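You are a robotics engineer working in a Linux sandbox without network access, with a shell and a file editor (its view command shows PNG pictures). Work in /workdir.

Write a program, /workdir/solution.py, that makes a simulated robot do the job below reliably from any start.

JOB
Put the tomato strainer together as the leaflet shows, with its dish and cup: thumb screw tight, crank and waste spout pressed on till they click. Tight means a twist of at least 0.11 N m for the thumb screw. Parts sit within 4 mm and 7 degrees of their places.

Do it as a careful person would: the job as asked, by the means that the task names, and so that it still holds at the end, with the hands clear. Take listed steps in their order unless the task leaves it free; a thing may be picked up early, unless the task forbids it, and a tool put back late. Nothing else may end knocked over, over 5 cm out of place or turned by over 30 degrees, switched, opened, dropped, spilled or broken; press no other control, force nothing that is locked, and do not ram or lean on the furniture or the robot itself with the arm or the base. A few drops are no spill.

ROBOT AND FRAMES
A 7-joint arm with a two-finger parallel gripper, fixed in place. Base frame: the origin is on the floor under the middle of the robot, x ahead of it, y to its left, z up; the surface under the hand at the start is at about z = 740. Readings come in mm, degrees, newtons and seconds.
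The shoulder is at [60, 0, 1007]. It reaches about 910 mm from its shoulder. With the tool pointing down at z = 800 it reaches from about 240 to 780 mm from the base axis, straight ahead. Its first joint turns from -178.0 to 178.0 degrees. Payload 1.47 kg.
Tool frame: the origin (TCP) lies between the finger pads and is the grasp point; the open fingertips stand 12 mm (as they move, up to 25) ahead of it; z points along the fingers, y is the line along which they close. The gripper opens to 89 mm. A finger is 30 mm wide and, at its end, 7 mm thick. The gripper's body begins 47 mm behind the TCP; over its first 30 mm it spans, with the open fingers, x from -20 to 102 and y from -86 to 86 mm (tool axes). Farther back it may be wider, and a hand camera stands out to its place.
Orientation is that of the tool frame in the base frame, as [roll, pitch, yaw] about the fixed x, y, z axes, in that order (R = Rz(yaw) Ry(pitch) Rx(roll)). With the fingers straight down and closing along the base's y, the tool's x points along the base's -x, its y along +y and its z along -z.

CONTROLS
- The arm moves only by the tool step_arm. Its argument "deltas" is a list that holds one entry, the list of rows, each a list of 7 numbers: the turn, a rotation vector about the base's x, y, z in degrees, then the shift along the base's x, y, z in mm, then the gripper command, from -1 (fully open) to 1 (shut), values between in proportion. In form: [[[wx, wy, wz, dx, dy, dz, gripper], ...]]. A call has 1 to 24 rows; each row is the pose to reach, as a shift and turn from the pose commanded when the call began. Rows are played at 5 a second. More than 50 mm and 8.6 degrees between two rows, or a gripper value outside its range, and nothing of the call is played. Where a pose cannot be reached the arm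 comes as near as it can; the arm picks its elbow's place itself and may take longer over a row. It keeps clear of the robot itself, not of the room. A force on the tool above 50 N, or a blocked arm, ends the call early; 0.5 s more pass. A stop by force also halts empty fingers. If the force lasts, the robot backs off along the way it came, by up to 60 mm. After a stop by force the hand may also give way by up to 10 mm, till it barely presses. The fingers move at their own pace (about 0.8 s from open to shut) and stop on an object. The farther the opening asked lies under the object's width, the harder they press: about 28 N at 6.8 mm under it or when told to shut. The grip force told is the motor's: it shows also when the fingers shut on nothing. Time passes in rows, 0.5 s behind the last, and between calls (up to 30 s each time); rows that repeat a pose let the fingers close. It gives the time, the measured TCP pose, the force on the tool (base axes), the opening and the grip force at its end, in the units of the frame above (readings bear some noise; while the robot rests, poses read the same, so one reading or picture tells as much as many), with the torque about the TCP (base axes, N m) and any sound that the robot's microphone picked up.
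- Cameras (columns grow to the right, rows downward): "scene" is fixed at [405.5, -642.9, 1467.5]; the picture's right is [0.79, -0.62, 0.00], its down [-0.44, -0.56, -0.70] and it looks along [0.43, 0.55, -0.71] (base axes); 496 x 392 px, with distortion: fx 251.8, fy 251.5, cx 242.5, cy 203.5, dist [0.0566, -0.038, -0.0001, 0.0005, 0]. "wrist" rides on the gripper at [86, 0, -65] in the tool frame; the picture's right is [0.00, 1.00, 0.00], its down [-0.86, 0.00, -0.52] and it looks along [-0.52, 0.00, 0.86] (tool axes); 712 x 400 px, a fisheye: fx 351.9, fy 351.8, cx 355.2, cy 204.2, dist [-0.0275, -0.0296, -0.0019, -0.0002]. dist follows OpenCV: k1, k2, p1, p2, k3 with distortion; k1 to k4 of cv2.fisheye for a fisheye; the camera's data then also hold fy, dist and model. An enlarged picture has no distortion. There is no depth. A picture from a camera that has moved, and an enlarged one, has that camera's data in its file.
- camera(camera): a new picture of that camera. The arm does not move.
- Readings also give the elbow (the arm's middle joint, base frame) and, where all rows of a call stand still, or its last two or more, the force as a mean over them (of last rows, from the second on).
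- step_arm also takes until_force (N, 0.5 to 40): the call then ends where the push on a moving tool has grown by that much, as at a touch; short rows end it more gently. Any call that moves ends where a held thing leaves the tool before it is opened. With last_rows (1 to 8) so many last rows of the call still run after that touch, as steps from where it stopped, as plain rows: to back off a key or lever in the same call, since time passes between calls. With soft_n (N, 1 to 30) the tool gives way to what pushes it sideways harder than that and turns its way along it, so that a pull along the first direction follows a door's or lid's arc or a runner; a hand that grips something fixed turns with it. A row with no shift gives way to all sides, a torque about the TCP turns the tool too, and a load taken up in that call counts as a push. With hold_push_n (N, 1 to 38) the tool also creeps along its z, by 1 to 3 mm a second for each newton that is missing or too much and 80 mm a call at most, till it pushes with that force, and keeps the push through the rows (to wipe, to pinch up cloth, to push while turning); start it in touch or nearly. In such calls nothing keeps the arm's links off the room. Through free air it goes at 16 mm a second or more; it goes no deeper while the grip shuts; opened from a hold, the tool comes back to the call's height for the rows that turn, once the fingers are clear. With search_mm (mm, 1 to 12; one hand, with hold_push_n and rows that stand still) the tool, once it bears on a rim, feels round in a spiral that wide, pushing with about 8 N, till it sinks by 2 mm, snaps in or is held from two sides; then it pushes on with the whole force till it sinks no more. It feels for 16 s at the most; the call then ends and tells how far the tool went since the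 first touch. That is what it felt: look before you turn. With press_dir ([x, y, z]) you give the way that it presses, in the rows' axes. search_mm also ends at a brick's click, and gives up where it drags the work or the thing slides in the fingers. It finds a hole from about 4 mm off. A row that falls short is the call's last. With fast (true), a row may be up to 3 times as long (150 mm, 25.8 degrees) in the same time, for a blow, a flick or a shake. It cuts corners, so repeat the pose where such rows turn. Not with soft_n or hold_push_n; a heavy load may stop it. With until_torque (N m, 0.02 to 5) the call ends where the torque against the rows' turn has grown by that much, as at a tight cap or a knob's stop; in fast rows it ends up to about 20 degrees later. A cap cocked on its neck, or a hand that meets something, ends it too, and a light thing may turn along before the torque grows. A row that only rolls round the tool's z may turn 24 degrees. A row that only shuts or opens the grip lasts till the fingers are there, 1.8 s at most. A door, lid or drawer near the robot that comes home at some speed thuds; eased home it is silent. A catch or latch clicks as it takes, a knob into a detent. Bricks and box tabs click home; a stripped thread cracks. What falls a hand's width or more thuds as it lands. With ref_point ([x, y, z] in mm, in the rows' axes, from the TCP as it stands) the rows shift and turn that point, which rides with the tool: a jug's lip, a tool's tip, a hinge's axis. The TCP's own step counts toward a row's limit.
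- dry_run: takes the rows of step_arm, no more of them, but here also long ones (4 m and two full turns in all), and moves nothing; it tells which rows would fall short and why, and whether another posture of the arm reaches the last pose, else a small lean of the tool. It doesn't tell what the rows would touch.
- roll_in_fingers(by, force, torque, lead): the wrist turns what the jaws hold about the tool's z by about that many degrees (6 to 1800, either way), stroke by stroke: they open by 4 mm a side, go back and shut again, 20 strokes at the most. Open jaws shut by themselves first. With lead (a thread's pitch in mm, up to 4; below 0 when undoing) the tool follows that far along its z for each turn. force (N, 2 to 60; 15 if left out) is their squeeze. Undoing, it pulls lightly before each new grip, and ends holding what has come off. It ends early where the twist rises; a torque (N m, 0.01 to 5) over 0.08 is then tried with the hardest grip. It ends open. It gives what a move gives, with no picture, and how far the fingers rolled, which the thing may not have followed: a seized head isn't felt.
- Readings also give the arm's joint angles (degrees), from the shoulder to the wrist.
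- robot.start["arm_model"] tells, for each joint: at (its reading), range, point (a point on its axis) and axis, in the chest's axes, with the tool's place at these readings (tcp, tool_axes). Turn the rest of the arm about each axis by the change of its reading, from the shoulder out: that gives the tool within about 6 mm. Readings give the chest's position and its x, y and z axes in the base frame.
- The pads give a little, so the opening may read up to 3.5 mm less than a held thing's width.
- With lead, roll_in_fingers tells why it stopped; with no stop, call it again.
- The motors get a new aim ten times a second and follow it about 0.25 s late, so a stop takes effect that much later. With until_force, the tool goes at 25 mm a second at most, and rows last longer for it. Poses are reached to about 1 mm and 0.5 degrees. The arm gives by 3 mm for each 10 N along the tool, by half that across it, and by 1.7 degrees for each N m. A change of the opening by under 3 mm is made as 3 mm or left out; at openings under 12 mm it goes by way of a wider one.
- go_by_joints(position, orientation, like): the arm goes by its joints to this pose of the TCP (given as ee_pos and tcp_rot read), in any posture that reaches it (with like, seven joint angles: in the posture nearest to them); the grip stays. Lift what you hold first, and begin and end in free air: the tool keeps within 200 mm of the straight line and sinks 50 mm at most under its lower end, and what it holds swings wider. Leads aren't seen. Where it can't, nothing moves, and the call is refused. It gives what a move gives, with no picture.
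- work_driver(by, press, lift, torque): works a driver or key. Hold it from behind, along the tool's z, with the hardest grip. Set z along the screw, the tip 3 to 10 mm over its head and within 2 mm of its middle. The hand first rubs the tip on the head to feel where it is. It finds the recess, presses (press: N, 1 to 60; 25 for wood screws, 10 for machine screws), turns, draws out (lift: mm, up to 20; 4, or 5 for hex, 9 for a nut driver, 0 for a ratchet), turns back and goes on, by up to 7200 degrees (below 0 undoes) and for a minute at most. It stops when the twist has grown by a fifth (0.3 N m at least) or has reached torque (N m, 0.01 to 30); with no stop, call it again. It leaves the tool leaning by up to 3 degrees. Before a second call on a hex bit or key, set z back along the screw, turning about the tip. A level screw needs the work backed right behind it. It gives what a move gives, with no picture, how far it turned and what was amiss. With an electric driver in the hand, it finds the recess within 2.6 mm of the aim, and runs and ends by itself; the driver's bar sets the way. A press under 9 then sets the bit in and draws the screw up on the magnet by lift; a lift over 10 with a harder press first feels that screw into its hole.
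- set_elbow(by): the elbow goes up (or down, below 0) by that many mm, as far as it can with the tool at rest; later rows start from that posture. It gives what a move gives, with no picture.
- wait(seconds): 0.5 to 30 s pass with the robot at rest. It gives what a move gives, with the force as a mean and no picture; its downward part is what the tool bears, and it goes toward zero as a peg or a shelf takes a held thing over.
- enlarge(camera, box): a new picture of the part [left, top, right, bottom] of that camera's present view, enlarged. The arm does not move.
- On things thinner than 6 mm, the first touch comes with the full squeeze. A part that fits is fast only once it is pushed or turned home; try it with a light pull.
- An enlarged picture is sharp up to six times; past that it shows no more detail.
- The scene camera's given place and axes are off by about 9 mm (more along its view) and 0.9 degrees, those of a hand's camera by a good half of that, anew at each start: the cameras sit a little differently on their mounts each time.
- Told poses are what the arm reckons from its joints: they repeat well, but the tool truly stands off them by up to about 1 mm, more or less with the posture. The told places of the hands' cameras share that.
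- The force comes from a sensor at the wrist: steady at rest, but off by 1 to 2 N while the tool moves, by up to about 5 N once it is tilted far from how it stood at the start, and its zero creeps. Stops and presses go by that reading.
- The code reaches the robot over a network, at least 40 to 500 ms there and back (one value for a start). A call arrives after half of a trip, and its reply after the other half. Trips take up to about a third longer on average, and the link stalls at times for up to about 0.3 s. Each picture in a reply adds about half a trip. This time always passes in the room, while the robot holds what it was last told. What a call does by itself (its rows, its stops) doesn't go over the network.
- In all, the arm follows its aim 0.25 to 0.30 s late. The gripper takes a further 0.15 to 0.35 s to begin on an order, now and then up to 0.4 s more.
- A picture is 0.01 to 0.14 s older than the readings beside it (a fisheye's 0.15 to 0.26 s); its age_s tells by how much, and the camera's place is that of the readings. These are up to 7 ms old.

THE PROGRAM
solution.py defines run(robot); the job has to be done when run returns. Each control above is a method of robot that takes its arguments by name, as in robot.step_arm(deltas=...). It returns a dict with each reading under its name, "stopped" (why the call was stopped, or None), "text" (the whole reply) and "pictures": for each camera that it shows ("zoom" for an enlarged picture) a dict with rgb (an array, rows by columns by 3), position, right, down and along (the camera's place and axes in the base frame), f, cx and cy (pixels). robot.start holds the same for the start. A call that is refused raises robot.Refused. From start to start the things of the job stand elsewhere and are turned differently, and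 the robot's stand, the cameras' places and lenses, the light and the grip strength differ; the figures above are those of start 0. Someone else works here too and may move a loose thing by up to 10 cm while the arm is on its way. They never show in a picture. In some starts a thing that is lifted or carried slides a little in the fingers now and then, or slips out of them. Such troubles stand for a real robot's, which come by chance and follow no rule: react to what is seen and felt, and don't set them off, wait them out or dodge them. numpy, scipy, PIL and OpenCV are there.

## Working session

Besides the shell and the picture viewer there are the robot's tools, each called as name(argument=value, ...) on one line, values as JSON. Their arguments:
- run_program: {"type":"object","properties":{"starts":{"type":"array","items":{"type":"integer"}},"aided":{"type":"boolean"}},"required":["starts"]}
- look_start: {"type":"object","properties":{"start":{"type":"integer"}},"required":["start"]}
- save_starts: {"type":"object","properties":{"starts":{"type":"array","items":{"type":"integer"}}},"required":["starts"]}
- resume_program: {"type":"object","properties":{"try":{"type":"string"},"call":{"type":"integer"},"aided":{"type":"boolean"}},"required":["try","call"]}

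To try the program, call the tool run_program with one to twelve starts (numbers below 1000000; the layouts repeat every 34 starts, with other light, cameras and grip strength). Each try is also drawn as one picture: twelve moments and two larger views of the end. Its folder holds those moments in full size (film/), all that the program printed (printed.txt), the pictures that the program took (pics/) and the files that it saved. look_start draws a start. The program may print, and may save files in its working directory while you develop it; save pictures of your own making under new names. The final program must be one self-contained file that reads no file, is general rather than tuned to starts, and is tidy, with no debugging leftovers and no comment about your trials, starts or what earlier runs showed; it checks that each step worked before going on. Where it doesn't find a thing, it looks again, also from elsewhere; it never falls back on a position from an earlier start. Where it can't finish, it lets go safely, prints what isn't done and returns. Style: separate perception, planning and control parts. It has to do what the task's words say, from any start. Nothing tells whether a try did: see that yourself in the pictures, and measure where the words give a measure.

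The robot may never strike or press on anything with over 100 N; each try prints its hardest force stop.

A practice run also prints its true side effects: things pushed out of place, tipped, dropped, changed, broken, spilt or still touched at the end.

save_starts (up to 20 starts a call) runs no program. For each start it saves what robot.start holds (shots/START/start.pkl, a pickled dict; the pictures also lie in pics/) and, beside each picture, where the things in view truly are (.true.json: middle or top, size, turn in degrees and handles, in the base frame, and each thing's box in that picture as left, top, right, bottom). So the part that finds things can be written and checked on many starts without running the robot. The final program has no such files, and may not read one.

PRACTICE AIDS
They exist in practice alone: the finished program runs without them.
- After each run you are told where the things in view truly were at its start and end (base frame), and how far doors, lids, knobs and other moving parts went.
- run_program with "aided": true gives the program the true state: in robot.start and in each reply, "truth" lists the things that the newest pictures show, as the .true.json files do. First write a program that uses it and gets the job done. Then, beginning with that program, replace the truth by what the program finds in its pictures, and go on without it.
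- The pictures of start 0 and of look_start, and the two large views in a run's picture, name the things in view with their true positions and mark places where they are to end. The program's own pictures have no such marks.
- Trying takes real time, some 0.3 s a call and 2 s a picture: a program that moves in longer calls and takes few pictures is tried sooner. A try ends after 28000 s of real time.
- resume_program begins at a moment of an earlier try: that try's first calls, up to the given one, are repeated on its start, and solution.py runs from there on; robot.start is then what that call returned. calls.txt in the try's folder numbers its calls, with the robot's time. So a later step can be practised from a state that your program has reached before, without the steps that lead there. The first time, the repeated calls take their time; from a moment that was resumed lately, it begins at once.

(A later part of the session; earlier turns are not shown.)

```bash
cd /workdir && cat src/32_room.py; cat tmp/devlog.py tmp/drop.py
```

```text
# =============================================================================
# Planning: keeping clear of things
# =============================================================================

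OBSTACLES = {**SHAPES,
             'rest': Shape(Block('wood', (-277.5, -32, 0), (277.5, 32, 10)),
                           Block('wood', (-277.5, -26, 0), (277.5, 26, 45))),
             'block': Shape(SHAPES['block'].solids[0]),
             'leaflet': Shape(*(Block('pale', (-210, -30 * (side < 0), 0), (210, 30 * (side > 0), 282),
                                      pose((0, -96.5 * side, 0), rot(X * -20 * side))) for side in (-1, 1)))}

# What has to be free about the stand: where the crank swings, and where auger and screen come in.
WORK_SPACE = Shape(rod('pale', (88, -158), (88, -65), place=BARREL),
                   rod('pale', (45, MOUTH_X), (45, 400), place=BARREL))


@lru_cache(None)
def part_skin(name):
    return SHAPES[name].skin(9)


class Room:
    """Where things are, and what the hand holds: (name, pose in the tool frame) or None."""
    FAR, MARGIN, FOREARM_RADIUS = 40.0, 25.0, 65.0

    def __init__(self):
        self.places = {}
        self.load = None
        self.table = None

    @contextmanager
    def supposing(self, changes):
        """The room as it would be with some things at other places, or at none."""
        places = self.places
        self.places = {name: T for name, T in {**places, **changes}.items() if T is not None}
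        try:
            yield
        finally:
            self.places = places

    def centre(self, name):
        return apply(self.places[name], SHAPES[name].centre)

    def is_over(self, name, point, margin=0.0):
        """Whether the point lies over a thing's outline."""
        if name not in self.places:
            return False
        local, points = apply(inverse(self.places[name]), point)[:2], SHAPES[name].points[:, :2]
        return bool(np.all((local > points.min(0) - margin) & (local < points.max(0) + margin)))

    def may_lie_at(self, point):
        return not self.is_over('leaflet', point) and (self.table is None or self.from_table_edge(point) > -30)

    def from_table_edge(self, point):
        return cv2.pointPolygonTest(self.table, (float(point[0]), float(point[1])), True)

    def from_work_space(self, points):
        return WORK_SPACE.distance(self.places['stand'], points).min()

    def is_in_the_way(self, name):
        return name in self.places and self.from_work_space(apply(self.places[name], part_skin(name))) < 0

    def hidden_share(self, name, tool):
        """How much of a part the things round it hide from the hand's camera."""
        points = apply(self.places[name], part_skin(name)[::len(part_skin(name)) // 40 + 1])
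        hidden = np.zeros(len(points), bool)
        for other, T in self.places.items():
            if other != name and norm(self.centre(other) - self.centre(name)) < SHAPES[other].radius + 200:
                hidden |= SHAPES[other].hides(T, points, apply(tool, EYE))
        return hidden.mean()

    def gap(self, points, ignore=(), nearest=FAR):
        """How near the points come to the table or a thing."""
        if 'table' not in ignore:
            nearest = min(nearest, points[:, 2].min() - TABLE)
        for name, T in self.places.items():
            shape = OBSTACLES[name]
            if name in ignore:
                continue
            local = apply(inverse(T), points)
            near = np.all((local > shape.points.min(0) - nearest) & (local < shape.points.max(0) + nearest), axis=1)
            if near.any():
                nearest = min(nearest, shape.distance(T, points[near]).min())
        return nearest

    def hand_points(self, tool, opening, loaded=True):
        points = hand_skin(round(opening))
        if self.load and loaded:
            points = np.vstack([points, apply(self.load[1], part_skin(self.load[0]))])
        return apply(tool, points)

    def clearance(self, tool, opening, joints=None, ignore=(), loaded=True):
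        """How near the arm, the hand and its load come to anything; minus infinity out of reach."""
        joints = best_posture(tool) if joints is None else joints
        if joints is None:
            return -np.inf
        elbow, wrist = elbow_and_wrist(joints)
        forearm = self.gap(np.linspace(elbow[0], wrist[0], 8), set(ignore) - {'table'}, self.FAR + self.FOREARM_RADIUS)
        return min(self.gap(self.hand_points(tool, opening, loaded), ignore), forearm - self.FOREARM_RADIUS)




# ---------------------------------------------------------------- dev logging
import pickle as _pk, time as _tm, traceback as _tb, os as _os
np.set_printoptions(precision=1, suppress=True, linewidth=200)
RESUME = globals().get('RESUME'); STOP_AFTER = globals().get('STOP_AFTER'); ONLY = globals().get('ONLY')
_NM={'pulp dish':'dish','skins cup':'cup','strainer auger':'auger','strainer screen':'screen','shaft bushing':'bushing','strainer hopper':'hopper','strainer plunger':'plunger','thumb screw':'screw','strainer crank':'crank','waste spout':'spout','drying rest':'rest','peg block':'block','tomato strainer leaflet':'leaflet'}
class _D: calls=0; clock=0.0; truth={}; n=0; job=None; t0=_tm.process_time()
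def _six(T): return np.r_[T[:3,3],rotvec(T[:3,:3])]
def _desc(T):
    if T is None: return 'None'
    l,f=lean_and_facing(T); return f'{T[:3,3].round()} lean {norm(l):.0f}>{heading(T[:3,2]):.0f} face {f:.0f}'
_LOG=open('log.txt','w'); _print=print
def _log(*a): _print(f'[{_D.calls} {_D.clock:.0f}s]',*a,file=_LOG,flush=True)
def print(*a):
    _log('PRINT',*a)
    if 'is in its place' not in a[0]: _print(a[0][:60] if 'Traceback' not in a[0] else a[0][-400:])
class _Robot:
    def __init__(s,r): s.r=r; s.start=r.start; s.Refused=r.Refused
    def __getattr__(s,name):
        def call(**k):
            try: rep=getattr(s.r,name)(**k)
            except s.r.Refused as e:
                _log('REFUSED',name,str(e)[:60],np.array(k.get('position',[])).round(),np.array(k.get('like',[])).round(),'from',_D.job.arm.tool[:3,3].round(),_D.job.arm.joints.round()); raise
            _D.calls+=1; _D.clock=rep.get('clock',_D.clock)
            h=[l for l in rep['text'].splitlines() if 'heard' in l]
            if rep.get('stopped') or h: _log('  ',name,str(rep.get('stopped')).replace('the force on the tool changed by as much as was asked; the commanded pose','force')[:(25 if 'as was asked;' in str(rep.get('stopped')) else 150)],h,'F',np.array(rep.get('ft_force',[0]*3)),'gap',rep.get('finger_gap'))
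            tr=rep.get('truth') or []
            if rep.get('pictures'):
                for t in (tr.get('things',[]) if isinstance(tr,dict) else tr):
                    n=_NM.get(t['name'],t['name']); old=_D.truth.get(n); _D.truth[n]=t
                    if old and n!=getattr(_D,'cur',None) and norm(np.array(old['centre'])-t['centre'])>4: _log('   TRUTH moved',n,old['centre'],'->',t['centre'],t['yaw'],t['tilt'])
            return rep
        return call
def _overlay(v,items,size=480):
    im=v.rgb[:,:,::-1].copy(); s=size/max(v.size); im=cv2.resize(im,None,fx=s,fy=s,interpolation=cv2.INTER_AREA)
    for sh,T in items:
        p,_=sh.edges(T,v.eye,7/v.scale_at(apply(T,sh.centre)))
        for c,pl in v.covers:
            if c is not sh and type(sh) is Shape or c is v.covers[0][0]: p=p[~c.hides(pl,p,v.eye)]
        u=v.project(p)
        for q in (u[v.holds(u)]+0.5)*s-0.5: cv2.circle(im,(int(q[0]*16),int(q[1]*16)),10,(255,0,255),-1,cv2.LINE_AA,4)
    return im
def _save(tag,v,items,size=480):
    cv2.imwrite(f'o{_D.calls:04d}_{tag}.jpg',_overlay(v,items,size),[cv2.IMWRITE_JPEG_QUALITY,88])
def _dump(tag,*x): _pk.dump(x,open(f'd{_D.calls:04d}_{tag}.pkl','wb'))
def _slim(v):
    import copy; w=copy.copy(v); w.__dict__={k:x for k,x in v.__dict__.items() if k not in('lab','colours','rgb','covers')}
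    nm={id(s):n for n,s in SHAPES.items()}
    return dict(w.__dict__,png=cv2.imencode('.png',v.rgb)[1],gap=_D.job.arm.gap,covers=[(nm[id(c)],T) for c,T in v.covers[1:]])
def _err(n,T):
    t=_D.truth.get(n); return '' if not t else f"err {apply(T,SHAPES[n].centre)-t['centre']} (true {t['centre']} {t['yaw']}/{t['tilt']})"
def _wrapf(name,post):
    f=globals()[name]
    def g(*a,**k):
        r=f(*a,**k); post(r,*a,**k); return r
    globals()[name]=g
def _wrapm(cls,name,pre=None,post=None):
    f=getattr(cls,name)
    def g(s,*a,**k):
        if pre: pre(s,*a,**k)
        r=f(s,*a,**k)
        if post: post(r,s,*a,**k)
        return r
    g.__name__=name; setattr(cls,name,g)
def _p_lying(r,n,guess,views,free=False):
    _log(f'   lying {n} q={r[0]:.2f} moved {(r[1]-guess)[:3,3]} {turn_between(r[1],guess):.0f}deg',_err(n,r[1])); _save('lying_'+n,views[0],[(SHAPES[n],r[1])]); _dump('lying_'+n,guess,[_slim(v) for v in views],r)
def _p_held(r,n,held,view):
    gap=_D.job.arm.gap
    _log(f'   held {n} q={r[0]:.2f} gap {gap} change {_six(r[1]@inverse(held))}',_err(n,view.tool@r[1])); _save('held_'+n,view,[(SHAPES[n],view.tool@r[1])]); _dump('held_'+n,held,[_slim(view)],r)
def _p_seated(r,n,guess,views):
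    _log(f'   seated {n} q={r[0]:.2f} offsets {np.array(_D.job.fitter.offsets(n,r[1]))} in stand {_six(inverse(_D.job.room.places["stand"])@r[1])[:3]}',_err(n,r[1])); _save('seated_'+n,views[0],[(SHAPES[n],r[1])]); _dump('seated_'+n,guess,[_slim(v) for v in views],r)
def _p_any(r,n,guesses,views):
    _log(f'   anyhow {n} q={r[0]:.2f} z {r[1][:3,2].round(2).tolist()}',_err(n,r[1])); _dump('any_'+n,guesses,[_slim(v) for v in views],r)
    for i,v in enumerate(views): _save(f'any{i}_'+n,v,[(SHAPES[n],r[1])])
_wrapf('sight_anyhow',_p_any); _wrapf('sight_lying',_p_lying); _wrapf('sight_held',_p_held); _wrapf('sight_seated',_p_seated)
def _p_cal(r,stand,mount,views):
    _log('   stand',_six(r[1]),'mount',_six(inverse(mount)@r[2]).round(2).tolist(),'agree',[round(float(agreement(STAND,r[1],[v])),2) for v in views])
    for i,v in enumerate(views): _save(f'cal{i}',v,[(STAND,r[1])])
_wrapf('sight_stand_and_mount',_p_cal)
def _p_spot(r,s,names,views):
    if 'screw' in names:
        _log('   table',s.room.table[:,0].min(0),s.room.table[:,0].max(0))
        _log('   spotted',' '.join(f"{n}:"+(f"{norm(s.room.centre(n)-_D.truth[n]['centre']):.0f}" if n in _D.truth else '?') if n in s.room.places else n+':NONE' for n in names))
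        for i,v in enumerate(views): _save(f'survey{i}',v,[(SHAPES[n],T) for n,T in s.room.places.items()],712)
        _dump('survey',[_slim(v) for v in views],dict(s.room.places),dict(_D.truth))
_wrapm(Scout,'spot_all',post=_p_spot)
_wrapm(Scout,'stand_from_here',post=lambda r,s,near:_log('   stand from here',apply(r@inverse(s.room.places['stand']),near)-near))
_wrapm(Scout,'search',pre=lambda s,n,last,likely:_log(' search',n,last[:3,3],len(likely)))
_wrapm(Scout,'confirm',post=lambda r,s,n,T,likely:_log('   confirm',n,T[:3,3],r))
_wrapm(Scout,'inspect_from',pre=lambda s,T,n:s.room.hidden_share(n,T)>0.25 and _log(f'   hidden {n} {s.room.hidden_share(n,T):.2f}'))
def _p_route(r,s,manner,strain):
    start,goal=s.stations[:2]
    if r is None: _dump('noroute',s.room.places,s.room.load,s.room.table,start,s.joints,goal,s.opening,0); _log('   NO ROUTE',manner.__name__,strain,_desc(start),'->',_desc(goal),s.least.round())
    elif s.room.load: _log('   carry',manner.__name__,' > '.join(f"{apply(T@s.room.load[1],SHAPES[s.room.load[0]].centre).round()[:2]} h{s.height(T):.0f}" for T in [start]+[l[0][-1] for l in r]))
_wrapm(Router,'way',post=_p_route)
def _p_grasp(r,s,n,place,home,near=None,regrip=True,**k):
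    if regrip: _log(f'  grasp {n} cost {r[0]:.0f}',k or '',*((f'#{GRIPS[n].index(r[1][0])}',_desc(r[1][1])) if r[1] else ()))
_wrapm(Planner,'grasp',post=_p_grasp)
_wrapm(Planner,'laying',post=lambda r,s,n,*a:_log('  laying',n,_desc(r)))
_wrapm(Fitter,'take',post=lambda r,s,n:_log('  took',n,'gap',s.arm.gap,s.arm.reading['finger_force']))
def _p_push(r,s,n,tool,lead):
    _log('  push',n,r,f'short by {(s.arm.tool-tool)[:3,3]@s.way_out(n):.1f}',_desc(tool),'F',s.arm.force,'gap',s.arm.gap,'j',s.arm.joints.round())
_wrapm(Fitter,'push_home',post=_p_push)
_wrapm(Fitter,'tighten_screw',post=lambda r,s,n:_log('  tighten',r))
_wrapm(Arm,'roll',post=lambda r,s,*a:_log('   roll',[l for l in s.reading['text'].splitlines() if 'roll' in l.lower()][:2],s.tool[:3,3]))
_wrapm(Fitter,'hang_crank',pre=lambda s,n:_log('  hang crank',f"{angle_between(s.room.places['crank'][:3,0],-Z):.1f}"),post=lambda r,s,n:_log('  hung',r,f"{angle_between(s.room.places['crank'][:3,0],-Z):.1f}"))
def _p_persist(s,action,n,**k):
    _D.cur=n; e=s.scout.eyes
    _log('STEP',action.__name__,n,f'cpu {_tm.process_time()-_D.t0:.0f}')
    _pk.dump(dict(lens=e.lens,mount=e.mount,told=e.told_mount,tone=e.tone,table=s.room.table,places=s.room.places,load=s.room.load,grip=GRIPS[s.room.load[0]].index(s.fitter.grip) if s.room.load else None,opening=s.arm.opening,done=s.done,clicked=s.fitter.clicked,calls=_D.calls,truth=_D.truth),open(f's{_D.calls:04d}_{n}.state','wb'))
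    if STOP_AFTER and STOP_AFTER in s.done+['survey']: raise SystemExit
_wrapm(Job,'persist',pre=_p_persist)
_Job_init=Job.__init__
def _init(s,robot):
    global SEATS
    d=_pk.load(open('/workdir/runs/'+RESUME,'rb')) if RESUME else None
    if d: robot.start=dict(robot.start,pictures={'wrist':d['lens']})
    _Job_init(s,robot); _D.job=s
    if d:
        e=s.scout.eyes; e.mount,e.told_mount,e.tone=d['mount'],d['told'],d['tone']; s.room.places=d['places']; s.room.table=d['table']; s.room.load=d['load']; s.fitter.grip=d.get('grip') is not None and GRIPS[d['load'][0]][d['grip']]; s.arm.opening=d['opening']; _D.calls=d['calls']; _D.truth=d['truth']
        s.fitter.clicked=d.get('clicked',globals().get('CLICKED',set()))
        s.scout.survey=lambda:None; p=s.persist
        s.persist=lambda a,n,**k: True if n in d['done'] and n not in s.done else p(a,n,**k)
Job.__init__=_init
def _traced(name):
    f=getattr(Job,name)
    def g(s):
        try: return f(s)
        except Mishap: raise
        except Exception: print('Traceback '+_tb.format_exc()[-900:]); raise
    g.__name__=name; setattr(Job,name,g)
for _n in ('work','empty_hand','withdraw'): _traced(_n)
_run=run
def run(robot):
    try: _run(_Robot(robot))
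    except SystemExit: _log('stopped for dev')
    except Exception: print('Traceback '+_tb.format_exc()[-900:])
    _log(f'END cpu {_tm.process_time()-_D.t0:.0f}')
def _p_follow(r,s,poses,**k):
    if not r and poses and not is_near(s.tool,poses[-1],4,3): _log('   SHORT',_desc(poses[-1]),'got',_desc(s.tool),s.joints.round(),s.reading['text'][:160].replace('\n',' '))
_wrapm(Arm,'follow',post=_p_follow)
def _p_swing(r,s,T,j):
    if not is_near(s.tool,T,4,3) or np.abs(s.joints-j).max()>25: _log('   SWING off',_desc(T),'got',_desc(s.tool),s.joints.round(),'wanted',j.round())
_wrapm(Arm,'swing',post=_p_swing)

_wrapm(Fitter,'level_spout',post=lambda r,s,n:_log('  levelled',r,apply(inverse(s.room.places['stand']),s.room.centre('spout'))-(174,0,104.8)))

# ---------------------------------------------------------------- dev: emulated drops
DROP=globals().get('DROP') or tuple(SEATS); DROP_SEED=globals().get('DROP_SEED',0); DROP_P=globals().get('DROP_P',1.0)
DROP_ROWS=globals().get('DROP_ROWS',(1,12))
class _X: rng=None; plan={}; rows=0; busy=False
_follow=Arm.follow
def _dfollow(s,poses,**k):
    job=_D.job; load=job.room.load
    if _X.rng is None:
        _X.rng=np.random.default_rng(int(s.robot.start['joint angles'][0]*10+s.robot.start['ee_pos'][0]*10+1e5)+DROP_SEED)
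        _X.plan={n:int(_X.rng.uniform(*DROP_ROWS)) for n in DROP if _X.rng.uniform()<DROP_P}
    if load and load[0] in _X.plan and not _X.busy and s.opening<job.fitter.grip.width:
        n=load[0]
        if _X.plan[n]>len(poses): _X.plan[n]-=len(poses)
        else:
            cut=_X.plan.pop(n); _X.busy=True; op=s.opening; start=s.tool; P=poses[:min(cut+2,20)]; P=P+[P[-1]]*max(cut+3-len(P),0)
            cmd=lambda o:float(np.clip(1-2*o/FULL_OPENING,-1,1))
            rows=[[*rotvec(T[:3,:3]@start[:3,:3].T),*(T[:3,3]-start[:3,3]),cmd(op if i<cut-1 else s.gap+10)] for i,T in enumerate(P)]
            s.note(s.robot.step_arm(deltas=[np.round(rows,4).tolist()],**k)); T=s.tool@load[1]
            _log(f'DROP {n} at {apply(T,SHAPES[n].centre).round()} h{apply(T,SHAPES[n].points)[:,2].min()-TABLE:.0f} out {job.fitter.offsets(n,T)[0]:.0f} aside {job.fitter.offsets(n,T)[1]:.0f}')
            s.rest(0.5); s.grip(op); _X.busy=False
            return 'the held thing left the tool' if not s.is_holding else _follow(s,poses[len(P):],**k)
    return _follow(s,poses,**k)
Arm.follow=_dfollow
_print2=print
def print(*a):
    if a[0].startswith('Trouble') : _log('PRINT',*a)
    else: _print2(*a)
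```

```bash
cd /workdir && for s in 244 245; do echo == $s; grep -n "DROP bushing" runs/060_start$s/log.txt | head -2; awk '/DROP bushing/{f=1} f' runs/060_start$s/log.txt | cut -c1-190 | head -42; done
```

```text
== 244
157:[295 714s] DROP bushing at [620. 209. 890.] h134 out 48 aside 46
[295 714s] DROP bushing at [620. 209. 890.] h134 out 48 aside 46
[297 717s] PRINT Trouble with the bushing: the bushing slipped out of the fingers.
[297 717s]  search bushing [619.5 198.4 890.5] 0
[315 745s]    lying bushing q=0.93 moved [ 0.5 -0.5 -0.8] 3deg err [0.2 0.2 0.2] (true [724.0, 464.0, 755.0] 36.0/90)
[315 745s]    lying bushing q=0.17 moved [-1.6  0.6  0.6] 1deg err [-7.  -0.4 31.6] (true [724.0, 464.0, 755.0] 36.0/90)
[315 745s]    lying bushing q=0.93 moved [ 0.1  0.2 -0.8] 1deg err [0.2 0.2 0.2] (true [724.0, 464.0, 755.0] 36.0/90)
[315 745s]    lying bushing q=0.24 moved [ -2.   -0.7 -21.1] 180deg err [-1.6  3.  -4.6] (true [724.0, 464.0, 755.0] 36.0/90)
[315 745s]    lying bushing q=0.28 moved [-0.2  0.3 -0.4] 2deg err [-1.9  3.2 -4.9] (true [724.0, 464.0, 755.0] 36.0/90)
[315 745s]    lying bushing q=0.93 moved [ 0.1  0.2 -0.1] 1deg err [0.2 0.2 0.2] (true [724.0, 464.0, 755.0] 36.0/90)
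[315 745s]    lying bushing q=0.92 moved [ 0.2 -0.2  0.3] 2deg err [0.2 0.3 0.2] (true [724.0, 464.0, 755.0] 36.0/90)
[315 745s]    lying bushing q=0.93 moved [ 0.1  0.2 -0.1] 1deg err [0.2 0.2 0.2] (true [724.0, 464.0, 755.0] 36.0/90)
[315 745s]    lying bushing q=0.32 moved [-1.4  0.7  1.6] 1deg err [-1.7  0.7  2.6] (true [724.0, 464.0, 755.0] 36.0/90)
[315 745s]    lying bushing q=0.24 moved [-0.8  0.   0.2] 1deg err [-1.7  4.1  0.7] (true [724.0, 464.0, 755.0] 36.0/90)
[315 745s]    lying bushing q=0.23 moved [ 0.2 -0.2  0.3] 0deg err [-2.1  3.  -1.2] (true [724.0, 464.0, 755.0] 36.0/90)
[315 745s]    lying bushing q=0.21 moved [-10.6 -26.9  -7.4] 178deg err [-3.5 -5.5 -1.7] (true [724.0, 464.0, 755.0] 36.0/90)
[315 745s]    anyhow bushing q=0.93 z [-0.58, 0.81, 0.0] err [0.2 0.2 0.2] (true [724.0, 464.0, 755.0] 36.0/90)
[315 745s]    confirm bushing [729.8 456.2 756. ] True
[315 745s]   grasp bushing cost inf 
[315 745s]   grasp bushing cost inf 
[315 745s]   grasp bushing cost inf {'least': -1.5}
[315 745s] PRINT Trouble with the bushing: there is no way to grip the bushing.
[315 745s]  search bushing [730.3 455.7 755.2] 0
[334 782s]    lying bushing q=0.92 moved [-0.1 -0.1 -1.1] 1deg err [ 0.2  0.2 -0.1] (true [724.0, 464.0, 755.0] 36.0/90)
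[334 782s]    lying bushing q=0.18 moved [-2.1  1.   0.7] 2deg err [-7.  -0.  31.7] (true [724.0, 464.0, 755.0] 36.0/90)
[334 782s]    lying bushing q=0.92 moved [ 0.3  0.4 -1.1] 1deg err [ 0.2  0.2 -0.1] (true [724.0, 464.0, 755.0] 36.0/90)
[334 782s]    lying bushing q=0.26 moved [ -2.4  -0.6 -21.2] 180deg err [-1.7  3.1 -4.7] (true [724.0, 464.0, 755.0] 36.0/90)
[334 782s]    lying bushing q=0.27 moved [-0.3  0.3 -0.1] 0deg err [-2.2  3.6 -4.6] (true [724.0, 464.0, 755.0] 36.0/90)
[334 782s]    lying bushing q=0.92 moved [-0.5 -0.3  0.3] 1deg err [ 0.2  0.2 -0.2] (true [724.0, 464.0, 755.0] 36.0/90)
[334 782s]    lying bushing q=0.92 moved [ 0.3  0.4 -0.4] 1deg err [ 0.2  0.2 -0.1] (true [724.0, 464.0, 755.0] 36.0/90)
[334 782s]    lying bushing q=0.92 moved [-0.5 -0.3  0.3] 1deg err [ 0.2  0.2 -0.2] (true [724.0, 464.0, 755.0] 36.0/90)
[334 782s]    lying bushing q=0.27 moved [-1.1  0.1  1.6] 3deg err [-0.5  0.6  0.5] (true [724.0, 464.0, 755.0] 36.0/90)
[334 782s]    lying bushing q=0.22 moved [-0.2 -0.1  0.2] 1deg err [-2.   3.7  0. ] (true [724.0, 464.0, 755.0] 36.0/90)
[334 782s]    lying bushing q=0.22 moved [ 25.7 -10.5   6. ] 179deg err [5.2 1.7 0.1] (true [724.0, 464.0, 755.0] 36.0/90)
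[334 782s]    lying bushing q=0.20 moved [ -5.3 -26.7  -7.1] 178deg err [-3.  -3.6 -2.2] (true [724.0, 464.0, 755.0] 36.0/90)
[334 782s]    anyhow bushing q=0.92 z [-0.58, 0.81, 0.0] err [ 0.2  0.2 -0.2] (true [724.0, 464.0, 755.0] 36.0/90)
[334 782s]    confirm bushing [730.4 455.7 756. ] True
[334 782s]   grasp bushing cost inf 
[334 782s]   grasp bushing cost inf 
[334 782s]   grasp bushing cost inf {'least': -1.5}
[334 782s] PRINT Trouble with the bushing: there is no way to grip the bushing.
[334 782s]  search bushing [730.3 455.6 754.8] 0
[352 819s]    lying bushing q=0.93 moved [-1.  -1.1 -0.6] 3deg err [0.1 0.1 0.4] (true [724.0, 464.0, 755.0] 36.0/90)
== 245
106:[232 597s] DROP bushing at [455. 149. 838.] h81 out -12 aside 215
[232 597s] DROP bushing at [455. 149. 838.] h81 out -12 aside 215
[234 599s] PRINT Trouble with the bushing: the bushing slipped out of the fingers.
[234 599s]  search bushing [455.4 138.8 837.3] 0
[254 627s]    lying bushing q=0.87 moved [1.  0.8 8.7] 2deg err [-0.1 -0.2 -0.3] (true [454.0, 105.0, 765.0] 15.0/90)
[254 627s]    lying bushing q=0.15 moved [ 0.3 -1.3 -0.8] 2deg err [ 6.5  0.9 20.2] (true [454.0, 105.0, 765.0] 15.0/90)
[254 627s]    lying bushing q=0.87 moved [ 0.5 -0.3  8.7] 2deg err [-0.1 -0.2 -0.3] (true [454.0, 105.0, 765.0] 15.0/90)
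[254 627s]    lying bushing q=0.13 moved [  0.5  -0.1 -21. ] 180deg err [ -2.7  -1.  -14.5] (true [454.0, 105.0, 765.0] 15.0/90)
[254 627s]    lying bushing q=0.12 moved [-0.2  0.2 -0.1] 0deg err [ -0.7  -1.1 -14.6] (true [454.0, 105.0, 765.0] 15.0/90)
[254 627s]    lying bushing q=0.88 moved [ 0.1 -0.1 -0. ] 0deg err [ 0.1 -0.3  0.3] (true [454.0, 105.0, 765.0] 15.0/90)
[254 627s]    lying bushing q=0.88 moved [ 0.4 -0.2  0.6] 1deg err [ 0.1 -0.2  0.3] (true [454.0, 105.0, 765.0] 15.0/90)
[254 627s]    lying bushing q=0.88 moved [ 0.1 -0.1 -0. ] 0deg err [ 0.1 -0.3  0.3] (true [454.0, 105.0, 765.0] 15.0/90)
[254 627s]    lying bushing q=0.20 moved [0.5 0.2 0.4] 4deg err [ 2.1 -4.5  0.6] (true [454.0, 105.0, 765.0] 15.0/90)
[254 627s]    lying bushing q=0.23 moved [-22.1   3.   14.5] 175deg err [-2.6 -3.1  3.1] (true [454.0, 105.0, 765.0] 15.0/90)
[254 627s]    anyhow bushing q=0.88 z [0.26, -0.96, 0.01] err [ 0.1 -0.3  0.3] (true [454.0, 105.0, 765.0] 15.0/90)
[254 627s]    confirm bushing [450.2 114.1 756. ] True
[254 627s]   grasp bushing cost 23  #0 [459.  88. 785.] lean 0>-75 face -75
[260 644s]    lying bushing q=0.78 moved [ 0.2 -0.  -0.4] 1deg err [ 0.2 -0.3 -0.1] (true [454.0, 105.0, 765.0] 15.0/90)
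[260 644s]   grasp bushing cost 28  #0 [459.  88. 785.] lean 0>105 face -75
[262 648s]    step_arm stopped in row 7: force n [] F [-1.3  0.   2.2] gap 50.7
[264 651s] PRINT Trouble with the bushing: the fingers missed the bushing.
[264 651s]  search bushing [451.5 114.8 764.9] 0
[284 677s]    lying bushing q=0.88 moved [ 0.7 -0.3  8.8] 2deg err [ 0.  -0.4 -0.2] (true [454.0, 105.0, 765.0] 15.0/90)
[284 677s]    lying bushing q=0.13 moved [1.  0.7 0.1] 2deg err [ 6.5  2.6 21.1] (true [454.0, 105.0, 765.0] 15.0/90)
[284 677s]    lying bushing q=0.88 moved [ 0.6 -0.3  8.8] 2deg err [ 0.  -0.4 -0.2] (true [454.0, 105.0, 765.0] 15.0/90)
[284 677s]    lying bushing q=0.13 moved [ 0.5 -0.1  0.4] 0deg err [ -2.6  -1.7 -14.1] (true [454.0, 105.0, 765.0] 15.0/90)
[284 677s]    lying bushing q=0.12 moved [-0.2  0.1 -0.1] 1deg err [ -0.5  -1.3 -14.6] (true [454.0, 105.0, 765.0] 15.0/90)
[284 677s]    lying bushing q=0.88 moved [ 0.5 -0.1  0.2] 1deg err [ 0.2 -0.3  0.1] (true [454.0, 105.0, 765.0] 15.0/90)
[284 677s]    lying bushing q=0.88 moved [ 0.2 -0.1  0.2] 1deg err [ 0.2 -0.3  0.1] (true [454.0, 105.0, 765.0] 15.0/90)
[284 677s]    lying bushing q=0.88 moved [ 0.6 -0.1  0.4] 1deg err [ 0.2 -0.3  0.1] (true [454.0, 105.0, 765.0] 15.0/90)
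[284 677s]    lying bushing q=0.20 moved [-0.2 -0.3 -0. ] 0deg err [ 2.3 -4.5  0.2] (true [454.0, 105.0, 765.0] 15.0/90)
[284 677s]    lying bushing q=0.17 moved [-25.2  13.3   1.9] 175deg err [-4.9 -0.9  0.4] (true [454.0, 105.0, 765.0] 15.0/90)
[284 677s]    lying bushing q=0.18 moved [ 0.2 -0.5  0.2] 2deg err [ 2.9 -3.4  0.3] (true [454.0, 105.0, 765.0] 15.0/90)
[284 677s]    anyhow bushing q=0.88 z [0.25, -0.97, -0.01] err [ 0.2 -0.3  0.1] (true [454.0, 105.0, 765.0] 15.0/90)
[284 677s]    confirm bushing [450.7 115.  756. ] True
[284 677s]   grasp bushing cost 70  #0 [458.  88. 785.] lean 0>105 face -75
[290 696s]    lying bushing q=0.77 moved [-0.2  0.  -0.1] 0deg err [-0.  -0.3  0.1] (true [454.0, 105.0, 765.0] 15.0/90)
[290 696s]   grasp bushing cost 69  #0 [458.  88. 785.] lean 0>105 face -75
[292 700s]    step_arm stopped in row 7: force n [] F [-0.7 -0.6  1.9] gap 50.7
[294 702s] PRINT Trouble with the bushing: the fingers missed the bushing.
[294 702s]  search bushing [451.3 114.9 765.1] 0
[314 729s]    lying bushing q=0.87 moved [ 0.8 -0.6  8.9] 2deg err [ 0.  -0.3 -0.1] (true [454.0, 105.0, 765.0] 15.0/90)
[314 729s]    lying bushing q=0.15 moved [ 0.7 -1.  -0.8] 0deg err [ 6.6  1.  20.2] (true [454.0, 105.0, 765.0] 15.0/90)
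```

```bash
cd /workdir && echo == 246; awk '/DROP plunger/{f=1} f' runs/060_start246/log.txt | cut -c1-190 | head -22; echo == 250;  awk '/DROP spout/{f=1} f' runs/060_start250/log.txt | cut -c1-190 | head -24; cat src/17_arm.py | sed -n 1,144p
```

```text
== 246
[462 1142s] DROP plunger at [ 622.  297. 1058.] h254 out 116 aside 27
[464 1145s] PRINT Trouble with the plunger: the plunger slipped out of the fingers.
[464 1145s]  search plunger [622.1 297.2 993.3] 0
[479 1169s]    lying plunger q=0.06 moved [ 1.3  1.1 -0.1] 1deg err [ -3.6 -18.5  46.1] (true [703.0, 359.0, 758.0] 100.0/92)
[479 1169s]    lying plunger q=0.20 moved [-0.2  0.4 -0. ] 1deg err [-47.1 -11.2  46.2] (true [703.0, 359.0, 758.0] 100.0/92)
[479 1169s]    lying plunger q=0.85 moved [-0.1  0.2 -0.2] 1deg err [-1.3 -0.  -0.3] (true [703.0, 359.0, 758.0] 100.0/92)
[479 1169s]    lying plunger q=0.13 moved [-0.4  0.2 -0.4] 3deg err [-63.1 -11.1  45.9] (true [703.0, 359.0, 758.0] 100.0/92)
[479 1169s]    lying plunger q=0.85 moved [-0.1 -0.1 -1.3] 1deg err [-1.3  0.  -0.3] (true [703.0, 359.0, 758.0] 100.0/92)
[479 1169s]    lying plunger q=0.25 moved [1.  1.8 0. ] 2deg err [-63.1 -13.6  10.1] (true [703.0, 359.0, 758.0] 100.0/92)
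[479 1169s]    lying plunger q=0.85 moved [-0.1 -0.1 -1.3] 1deg err [-1.3 -0.  -0.3] (true [703.0, 359.0, 758.0] 100.0/92)
[479 1169s]    lying plunger q=0.26 moved [-0.3  0.   0.8] 1deg err [-2.4 -0.2 -0.4] (true [703.0, 359.0, 758.0] 100.0/92)
[479 1169s]    anyhow plunger q=0.85 z [0.98, 0.2, -0.05] err [-1.3 -0.  -0.3] (true [703.0, 359.0, 758.0] 100.0/92)
[479 1169s]    confirm plunger [698.7 340.2 868.5] True
[479 1169s]   grasp plunger cost inf 
[479 1169s]   grasp plunger cost inf {'least': -1.5}
[479 1169s] PRINT Trouble with the plunger: there is no way to grip the plunger.
[479 1169s]  search plunger [638.8 346.3 760.7] 0
[494 1202s]    lying plunger q=0.79 moved [-0.2  0.4 -0.4] 1deg err [-1.1 -0.1 -0.5] (true [703.0, 359.0, 758.0] 100.0/92)
[494 1202s]    lying plunger q=0.18 moved [0.  1.7 0.2] 1deg err [-49.7  -2.7  46.4] (true [703.0, 359.0, 758.0] 100.0/92)
[494 1202s]    lying plunger q=0.79 moved [-0.3  0.8 -0.4] 1deg err [-1.1 -0.1 -0.5] (true [703.0, 359.0, 758.0] 100.0/92)
[494 1202s]    lying plunger q=0.30 moved [ 0.5 -4.9  0. ] 2deg err [-91.6 -35.5  46.3] (true [703.0, 359.0, 758.0] 100.0/92)
[494 1202s]    lying plunger q=0.79 moved [-0.2  0.6 -0.2] 1deg err [-1.1 -0.1 -0.5] (true [703.0, 359.0, 758.0] 100.0/92)
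== 250
[395 904s] DROP spout at [570.  25. 854.] h96 out 22 aside 11
[399 908s] PRINT Trouble with the spout: the spout slipped out of the fingers.
[399 908s]  search spout [570.3  49.6 854.9] 2
[410 924s]    lying spout q=0.21 moved [-0.2 -0.4 -0.9] 0deg err [-1.6 16.2 70.7] (true [572.0, 8.0, 783.0] 86.0/180)
[410 924s]    lying spout q=0.31 moved [-3.9 -0.1  0.5] 0deg err [-5.4 62.7 65.1] (true [572.0, 8.0, 783.0] 86.0/180)
[410 924s]    lying spout q=0.23 moved [-3.1 -2.3 -0.1] 9deg err [-12.5  80.9  55.3] (true [572.0, 8.0, 783.0] 86.0/180)
[410 924s]    lying spout q=0.24 moved [-26.4  17.6 -39.9] 179deg err [-12.2  80.9  54.9] (true [572.0, 8.0, 783.0] 86.0/180)
[410 924s]    lying spout q=0.22 moved [ 3.8 41.5 30. ] 178deg err [-1.4 92.3 59.9] (true [572.0, 8.0, 783.0] 86.0/180)
[410 924s]    lying spout q=0.31 moved [-26.4  -8.  -42. ] 179deg err [-11.7  69.7  55.9] (true [572.0, 8.0, 783.0] 86.0/180)
[410 924s]    lying spout q=0.23 moved [29.3  4.1 40. ] 175deg err [-9.3 70.  56. ] (true [572.0, 8.0, 783.0] 86.0/180)
[410 924s]    lying spout q=0.21 moved [-0.2 -0.4 -0.9] 0deg err [-1.6 16.2 70.7] (true [572.0, 8.0, 783.0] 86.0/180)
[410 924s]    lying spout q=0.19 moved [-2.7  0.8  0.4] 3deg err [-2.7 39.  61. ] (true [572.0, 8.0, 783.0] 86.0/180)
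[410 924s]    anyhow spout q=0.43 z [0.0, -0.99, -0.1] err [-8.3 65.7 62.4] (true [572.0, 8.0, 783.0] 86.0/180)
[410 924s]    confirm spout [570.3  49.6 854.9] False
[450 1004s] PRINT Trouble with the spout: the spout is not to be seen.
[450 1004s]  search spout [570.3  49.6 854.9] 2
[460 1019s]    lying spout q=0.22 moved [-0.2  0.1  0. ] 0deg err [-1.9 16.7 71.5] (true [572.0, 8.0, 783.0] 86.0/180)
[460 1019s]    lying spout q=0.27 moved [-1.7 -0.4 -0.1] 6deg err [-0.7 94.9 57.5] (true [572.0, 8.0, 783.0] 86.0/180)
[460 1019s]    lying spout q=0.32 moved [ -2.5  18.1 -46.9] 179deg err [-3.3 96.2 97.8] (true [572.0, 8.0, 783.0] 86.0/180)
[460 1019s]    lying spout q=0.29 moved [ -0.9 -20.3  46.1] 177deg err [-2.6 94.5 97.9] (true [572.0, 8.0, 783.0] 86.0/180)
[460 1019s]    lying spout q=0.31 moved [  0.8  36.9 -34.9] 180deg err [-2.3 96.2 48.5] (true [572.0, 8.0, 783.0] 86.0/180)
[460 1019s]    lying spout q=0.25 moved [  0.2 -40.5  28.8] 179deg err [-2.  95.3 52.8] (true [572.0, 8.0, 783.0] 86.0/180)
[460 1019s]    lying spout q=0.30 moved [-3.6 41.1 23.4] 178deg err [-0.3 92.5 51.8] (true [572.0, 8.0, 783.0] 86.0/180)
[460 1019s]    lying spout q=0.22 moved [-0.2  0.1  0. ] 0deg err [-1.9 16.7 71.5] (true [572.0, 8.0, 783.0] 86.0/180)
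# =============================================================================
# Models: the arm and its hand
# =============================================================================

SHOULDER = np.array([60.0, 0.0, 1007.0])
UPPER_ARM = np.array([52.5, 0.0, 293.0])
FOREARM = np.array([-77.5, 0.0, 342.5])
WRIST_TO_TCP = np.array([-76.0, 0.0, 247.0])
JOINT_RANGE = np.array([[-175, 175], [-116, 118], [-175, 175], [-3, 181], [-175, 175], [-95, 178], [-175, 175]])
FULL_OPENING = 88.8
EYE = np.array([86.0, 0.0, -65.0])  # roughly where the camera is in the tool frame


def about(axis, radians):
    """A stack of rotations about one axis."""
    return Rotation.from_rotvec(np.multiply.outer(np.atleast_1d(radians), axis)).as_matrix()


def elbow_and_wrist(joints):
    q = np.radians(np.atleast_2d(joints)).T
    upper = about(Z, q[0]) @ about(Y, q[1]) @ about(Z, q[2])
    elbow = SHOULDER + upper @ UPPER_ARM
    return elbow, elbow + upper @ about(Y, q[3]) @ FOREARM


def arm_chain(joints):
    """The tool's pose, and each joint's axis with a point on it."""
    T, axes, points = pose(SHOULDER), [], []
    links = (0 * Z, 0 * Z, UPPER_ARM, FOREARM, 0 * Z, WRIST_TO_TCP, 0 * Z)
    for axis, angle, link in zip((Z, Y, Z, Y, Z, Y, Z), joints, links):
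        axes.append(T[:3, :3] @ axis)
        points.append(T[:3, 3])
        T = T @ pose(axes=rot(axis * angle)) @ pose(link)
    return T * (-1, -1, 1, 1), np.array(axes), np.array(points)


def tool_pose(joints):
    return arm_chain(joints)[0]


def followed(joints, tool):
    """The joint angles with which the arm goes on from those to a near tool pose; None where it can't."""
    for _ in range(8):
        T, axes, points = arm_chain(joints)
        if is_near(T, tool, 1, 0.7):
            return joints
        J = np.hstack([np.radians(np.cross(axes, T[:3, 3] - points)), 3 * axes]).T
        error = np.r_[(tool - T)[:3, 3], 3 * rotvec(tool[:3, :3] @ T[:3, :3].T)]
        joints = np.clip(joints + J.T @ np.linalg.solve(J @ J.T + 0.02 * np.eye(6), error), *JOINT_RANGE.T)
    return None


def postures(tool, margin=4.0):
    """All joint angles that reach a tool pose, one for each step of the last joint."""
    q7 = np.radians(np.arange(-172.0, 173.0, 4.0))
    hand = tool[:3, :3] @ about(Z, -q7 - np.pi)
    span = tool[:3, 3] - hand @ WRIST_TO_TCP - SHOULDER
    a, b = norm(UPPER_ARM), norm(FOREARM)
    cosine = ((span ** 2).sum(1) - a * a - b * b) / (2 * a * b)
    q4 = np.arccos(np.clip(cosine, -1, 1)) + np.arctan2(*UPPER_ARM[::2]) - np.arctan2(*FOREARM[::2])
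    in_forearm = about(Y, -q4) @ UPPER_ARM + FOREARM
    in_hand = np.einsum('nji,nj->ni', hand, span)
    ratio = in_forearm[:, 2] / np.hypot(in_hand[:, 0], in_hand[:, 2])
    solvable = (np.abs(cosine) < 0.985) & (np.abs(ratio) < 1)
    found = []
    for side in (1, -1):
        q6 = side * np.arccos(np.clip(ratio, -1, 1)) - np.arctan2(in_hand[:, 0], in_hand[:, 2])
        between = np.einsum('nij,nj->ni', about(Y, q6), in_hand)
        q5 = np.arctan2(in_forearm[:, 1], in_forearm[:, 0]) - np.arctan2(between[:, 1], between[:, 0])
        upper = hand @ about(Y, -q6) @ about(Z, -q5) @ about(Y, -q4)
        for lean in (1, -1):
            q1 = np.arctan2(lean * upper[:, 1, 2], lean * upper[:, 0, 2])
            q2 = lean * np.arccos(np.clip(upper[:, 2, 2], -1, 1))
            q3 = np.arctan2(lean * upper[:, 2, 1], -lean * upper[:, 2, 0])
            found.append(np.column_stack([q1, q2, q3, q4, q5, q6, q7])[solvable])
    q = np.degrees(np.vstack(found))
    q[:, [0, 2, 4]] = wrapped(q[:, [0, 2, 4]])
    q[:, 5] = wrapped(q[:, 5] - 40) + 40
    return q[np.all((q > JOINT_RANGE[:, 0] + margin) & (q < JOINT_RANGE[:, 1] - margin), axis=1)]


def awkwardness(joints):
    """Small for a posture with the elbow up, the wrist bent but not flipped, and the joints away from their ends."""
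    joints = np.atleast_2d(joints)
    elbow, wrist = elbow_and_wrist(joints)
    side = unit(np.cross(Z, wrist - SHOULDER))
    up = unit(np.cross(wrist - SHOULDER, side))
    swivel = np.degrees(np.arctan2(((elbow - SHOULDER) * side).sum(1), ((elbow - SHOULDER) * up).sum(1)))
    room = np.minimum(joints - JOINT_RANGE[:, 0], JOINT_RANGE[:, 1] - joints)
    return (np.abs(swivel) + np.maximum(25 - room, 0).sum(1) + np.maximum(60 - joints[:, 3], 0)
            + 0.3 * np.abs(joints[:, 2]) + 0.15 * np.abs(joints[:, 4]) + 0.5 * np.maximum(25 - np.abs(joints[:, 5]), 0))


def is_cramped(joints):
    """Whether a joint is near the end of its range."""
    margin = np.array([15, 15, 15, 28, 20, 40, 15])
    return bool(np.any((joints < JOINT_RANGE[:, 0] + margin) | (joints > JOINT_RANGE[:, 1] - margin)))


def best_posture(tool):
    """The handiest joint angles for a tool pose, or None where it is out of reach."""
    found = postures(tool)
    if len(found) == 0:
        return None
    cost = awkwardness(found)
    return found[cost.argmin()] if cost.min() < 90 else None


def fingertip(opening):
    """How far the fingertips stand ahead of the TCP."""
    return float(np.sqrt(53.0 ** 2 - (opening / 2 - 10.5) ** 2)) - 28.5


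def hand_shape(opening):
    tip, gap = fingertip(opening), opening / 2
    solids = [Block('pale', (-27, -54, -80), (27, 54, -47), corner=15)]
    for side in (pose(), pose(axes=rot(Z * 180))):
        solids += [Block('black', (-15.6, gap - 0.2, tip - 41), (15.6, gap + 6.3, tip), side),
                   Block('black', (-8, gap + 6, tip - 41), (8, gap + 13, tip - 9), side),
                   Block('black', (-14, gap, tip - 56), (14, gap + 20, tip - 38), side),
                   Block('black', (-14, gap, tip - 62), (14, gap + 32, tip - 51), side),
                   Block('black', (-13, gap, tip - 90), (13, 54 + 0.72 * gap, tip - 59), side)]
    return Shape(*solids)


BACK_OF_HAND = Shape(Block('pale', (-38, -54, -165), (38, 54, -80), corner=25),
                     Block('pale', (-58, -15, -125), (-35, 15, -82)),
                     Block('black', (36, -12, -135), (100, 12, -95)),
                     Block('black', (75, -20, -106), (116, 20, -62)),
                     rod('pale', (45, -290), (45, -165))).skin(16)


@lru_cache(None)
def hand_skin(opening):
    hand = hand_shape(opening)
    return np.vstack([hand.points, hand.skin(8), BACK_OF_HAND])


def tool_axes(facing, lean=0.0, towards=None):
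    """Fingers down with the camera's side facing that heading, then swung up towards a heading."""
    towards = facing if towards is None else towards
    return rot(bearing(towards - 90) * lean) @ axes_from(-Z, bearing(facing))
```

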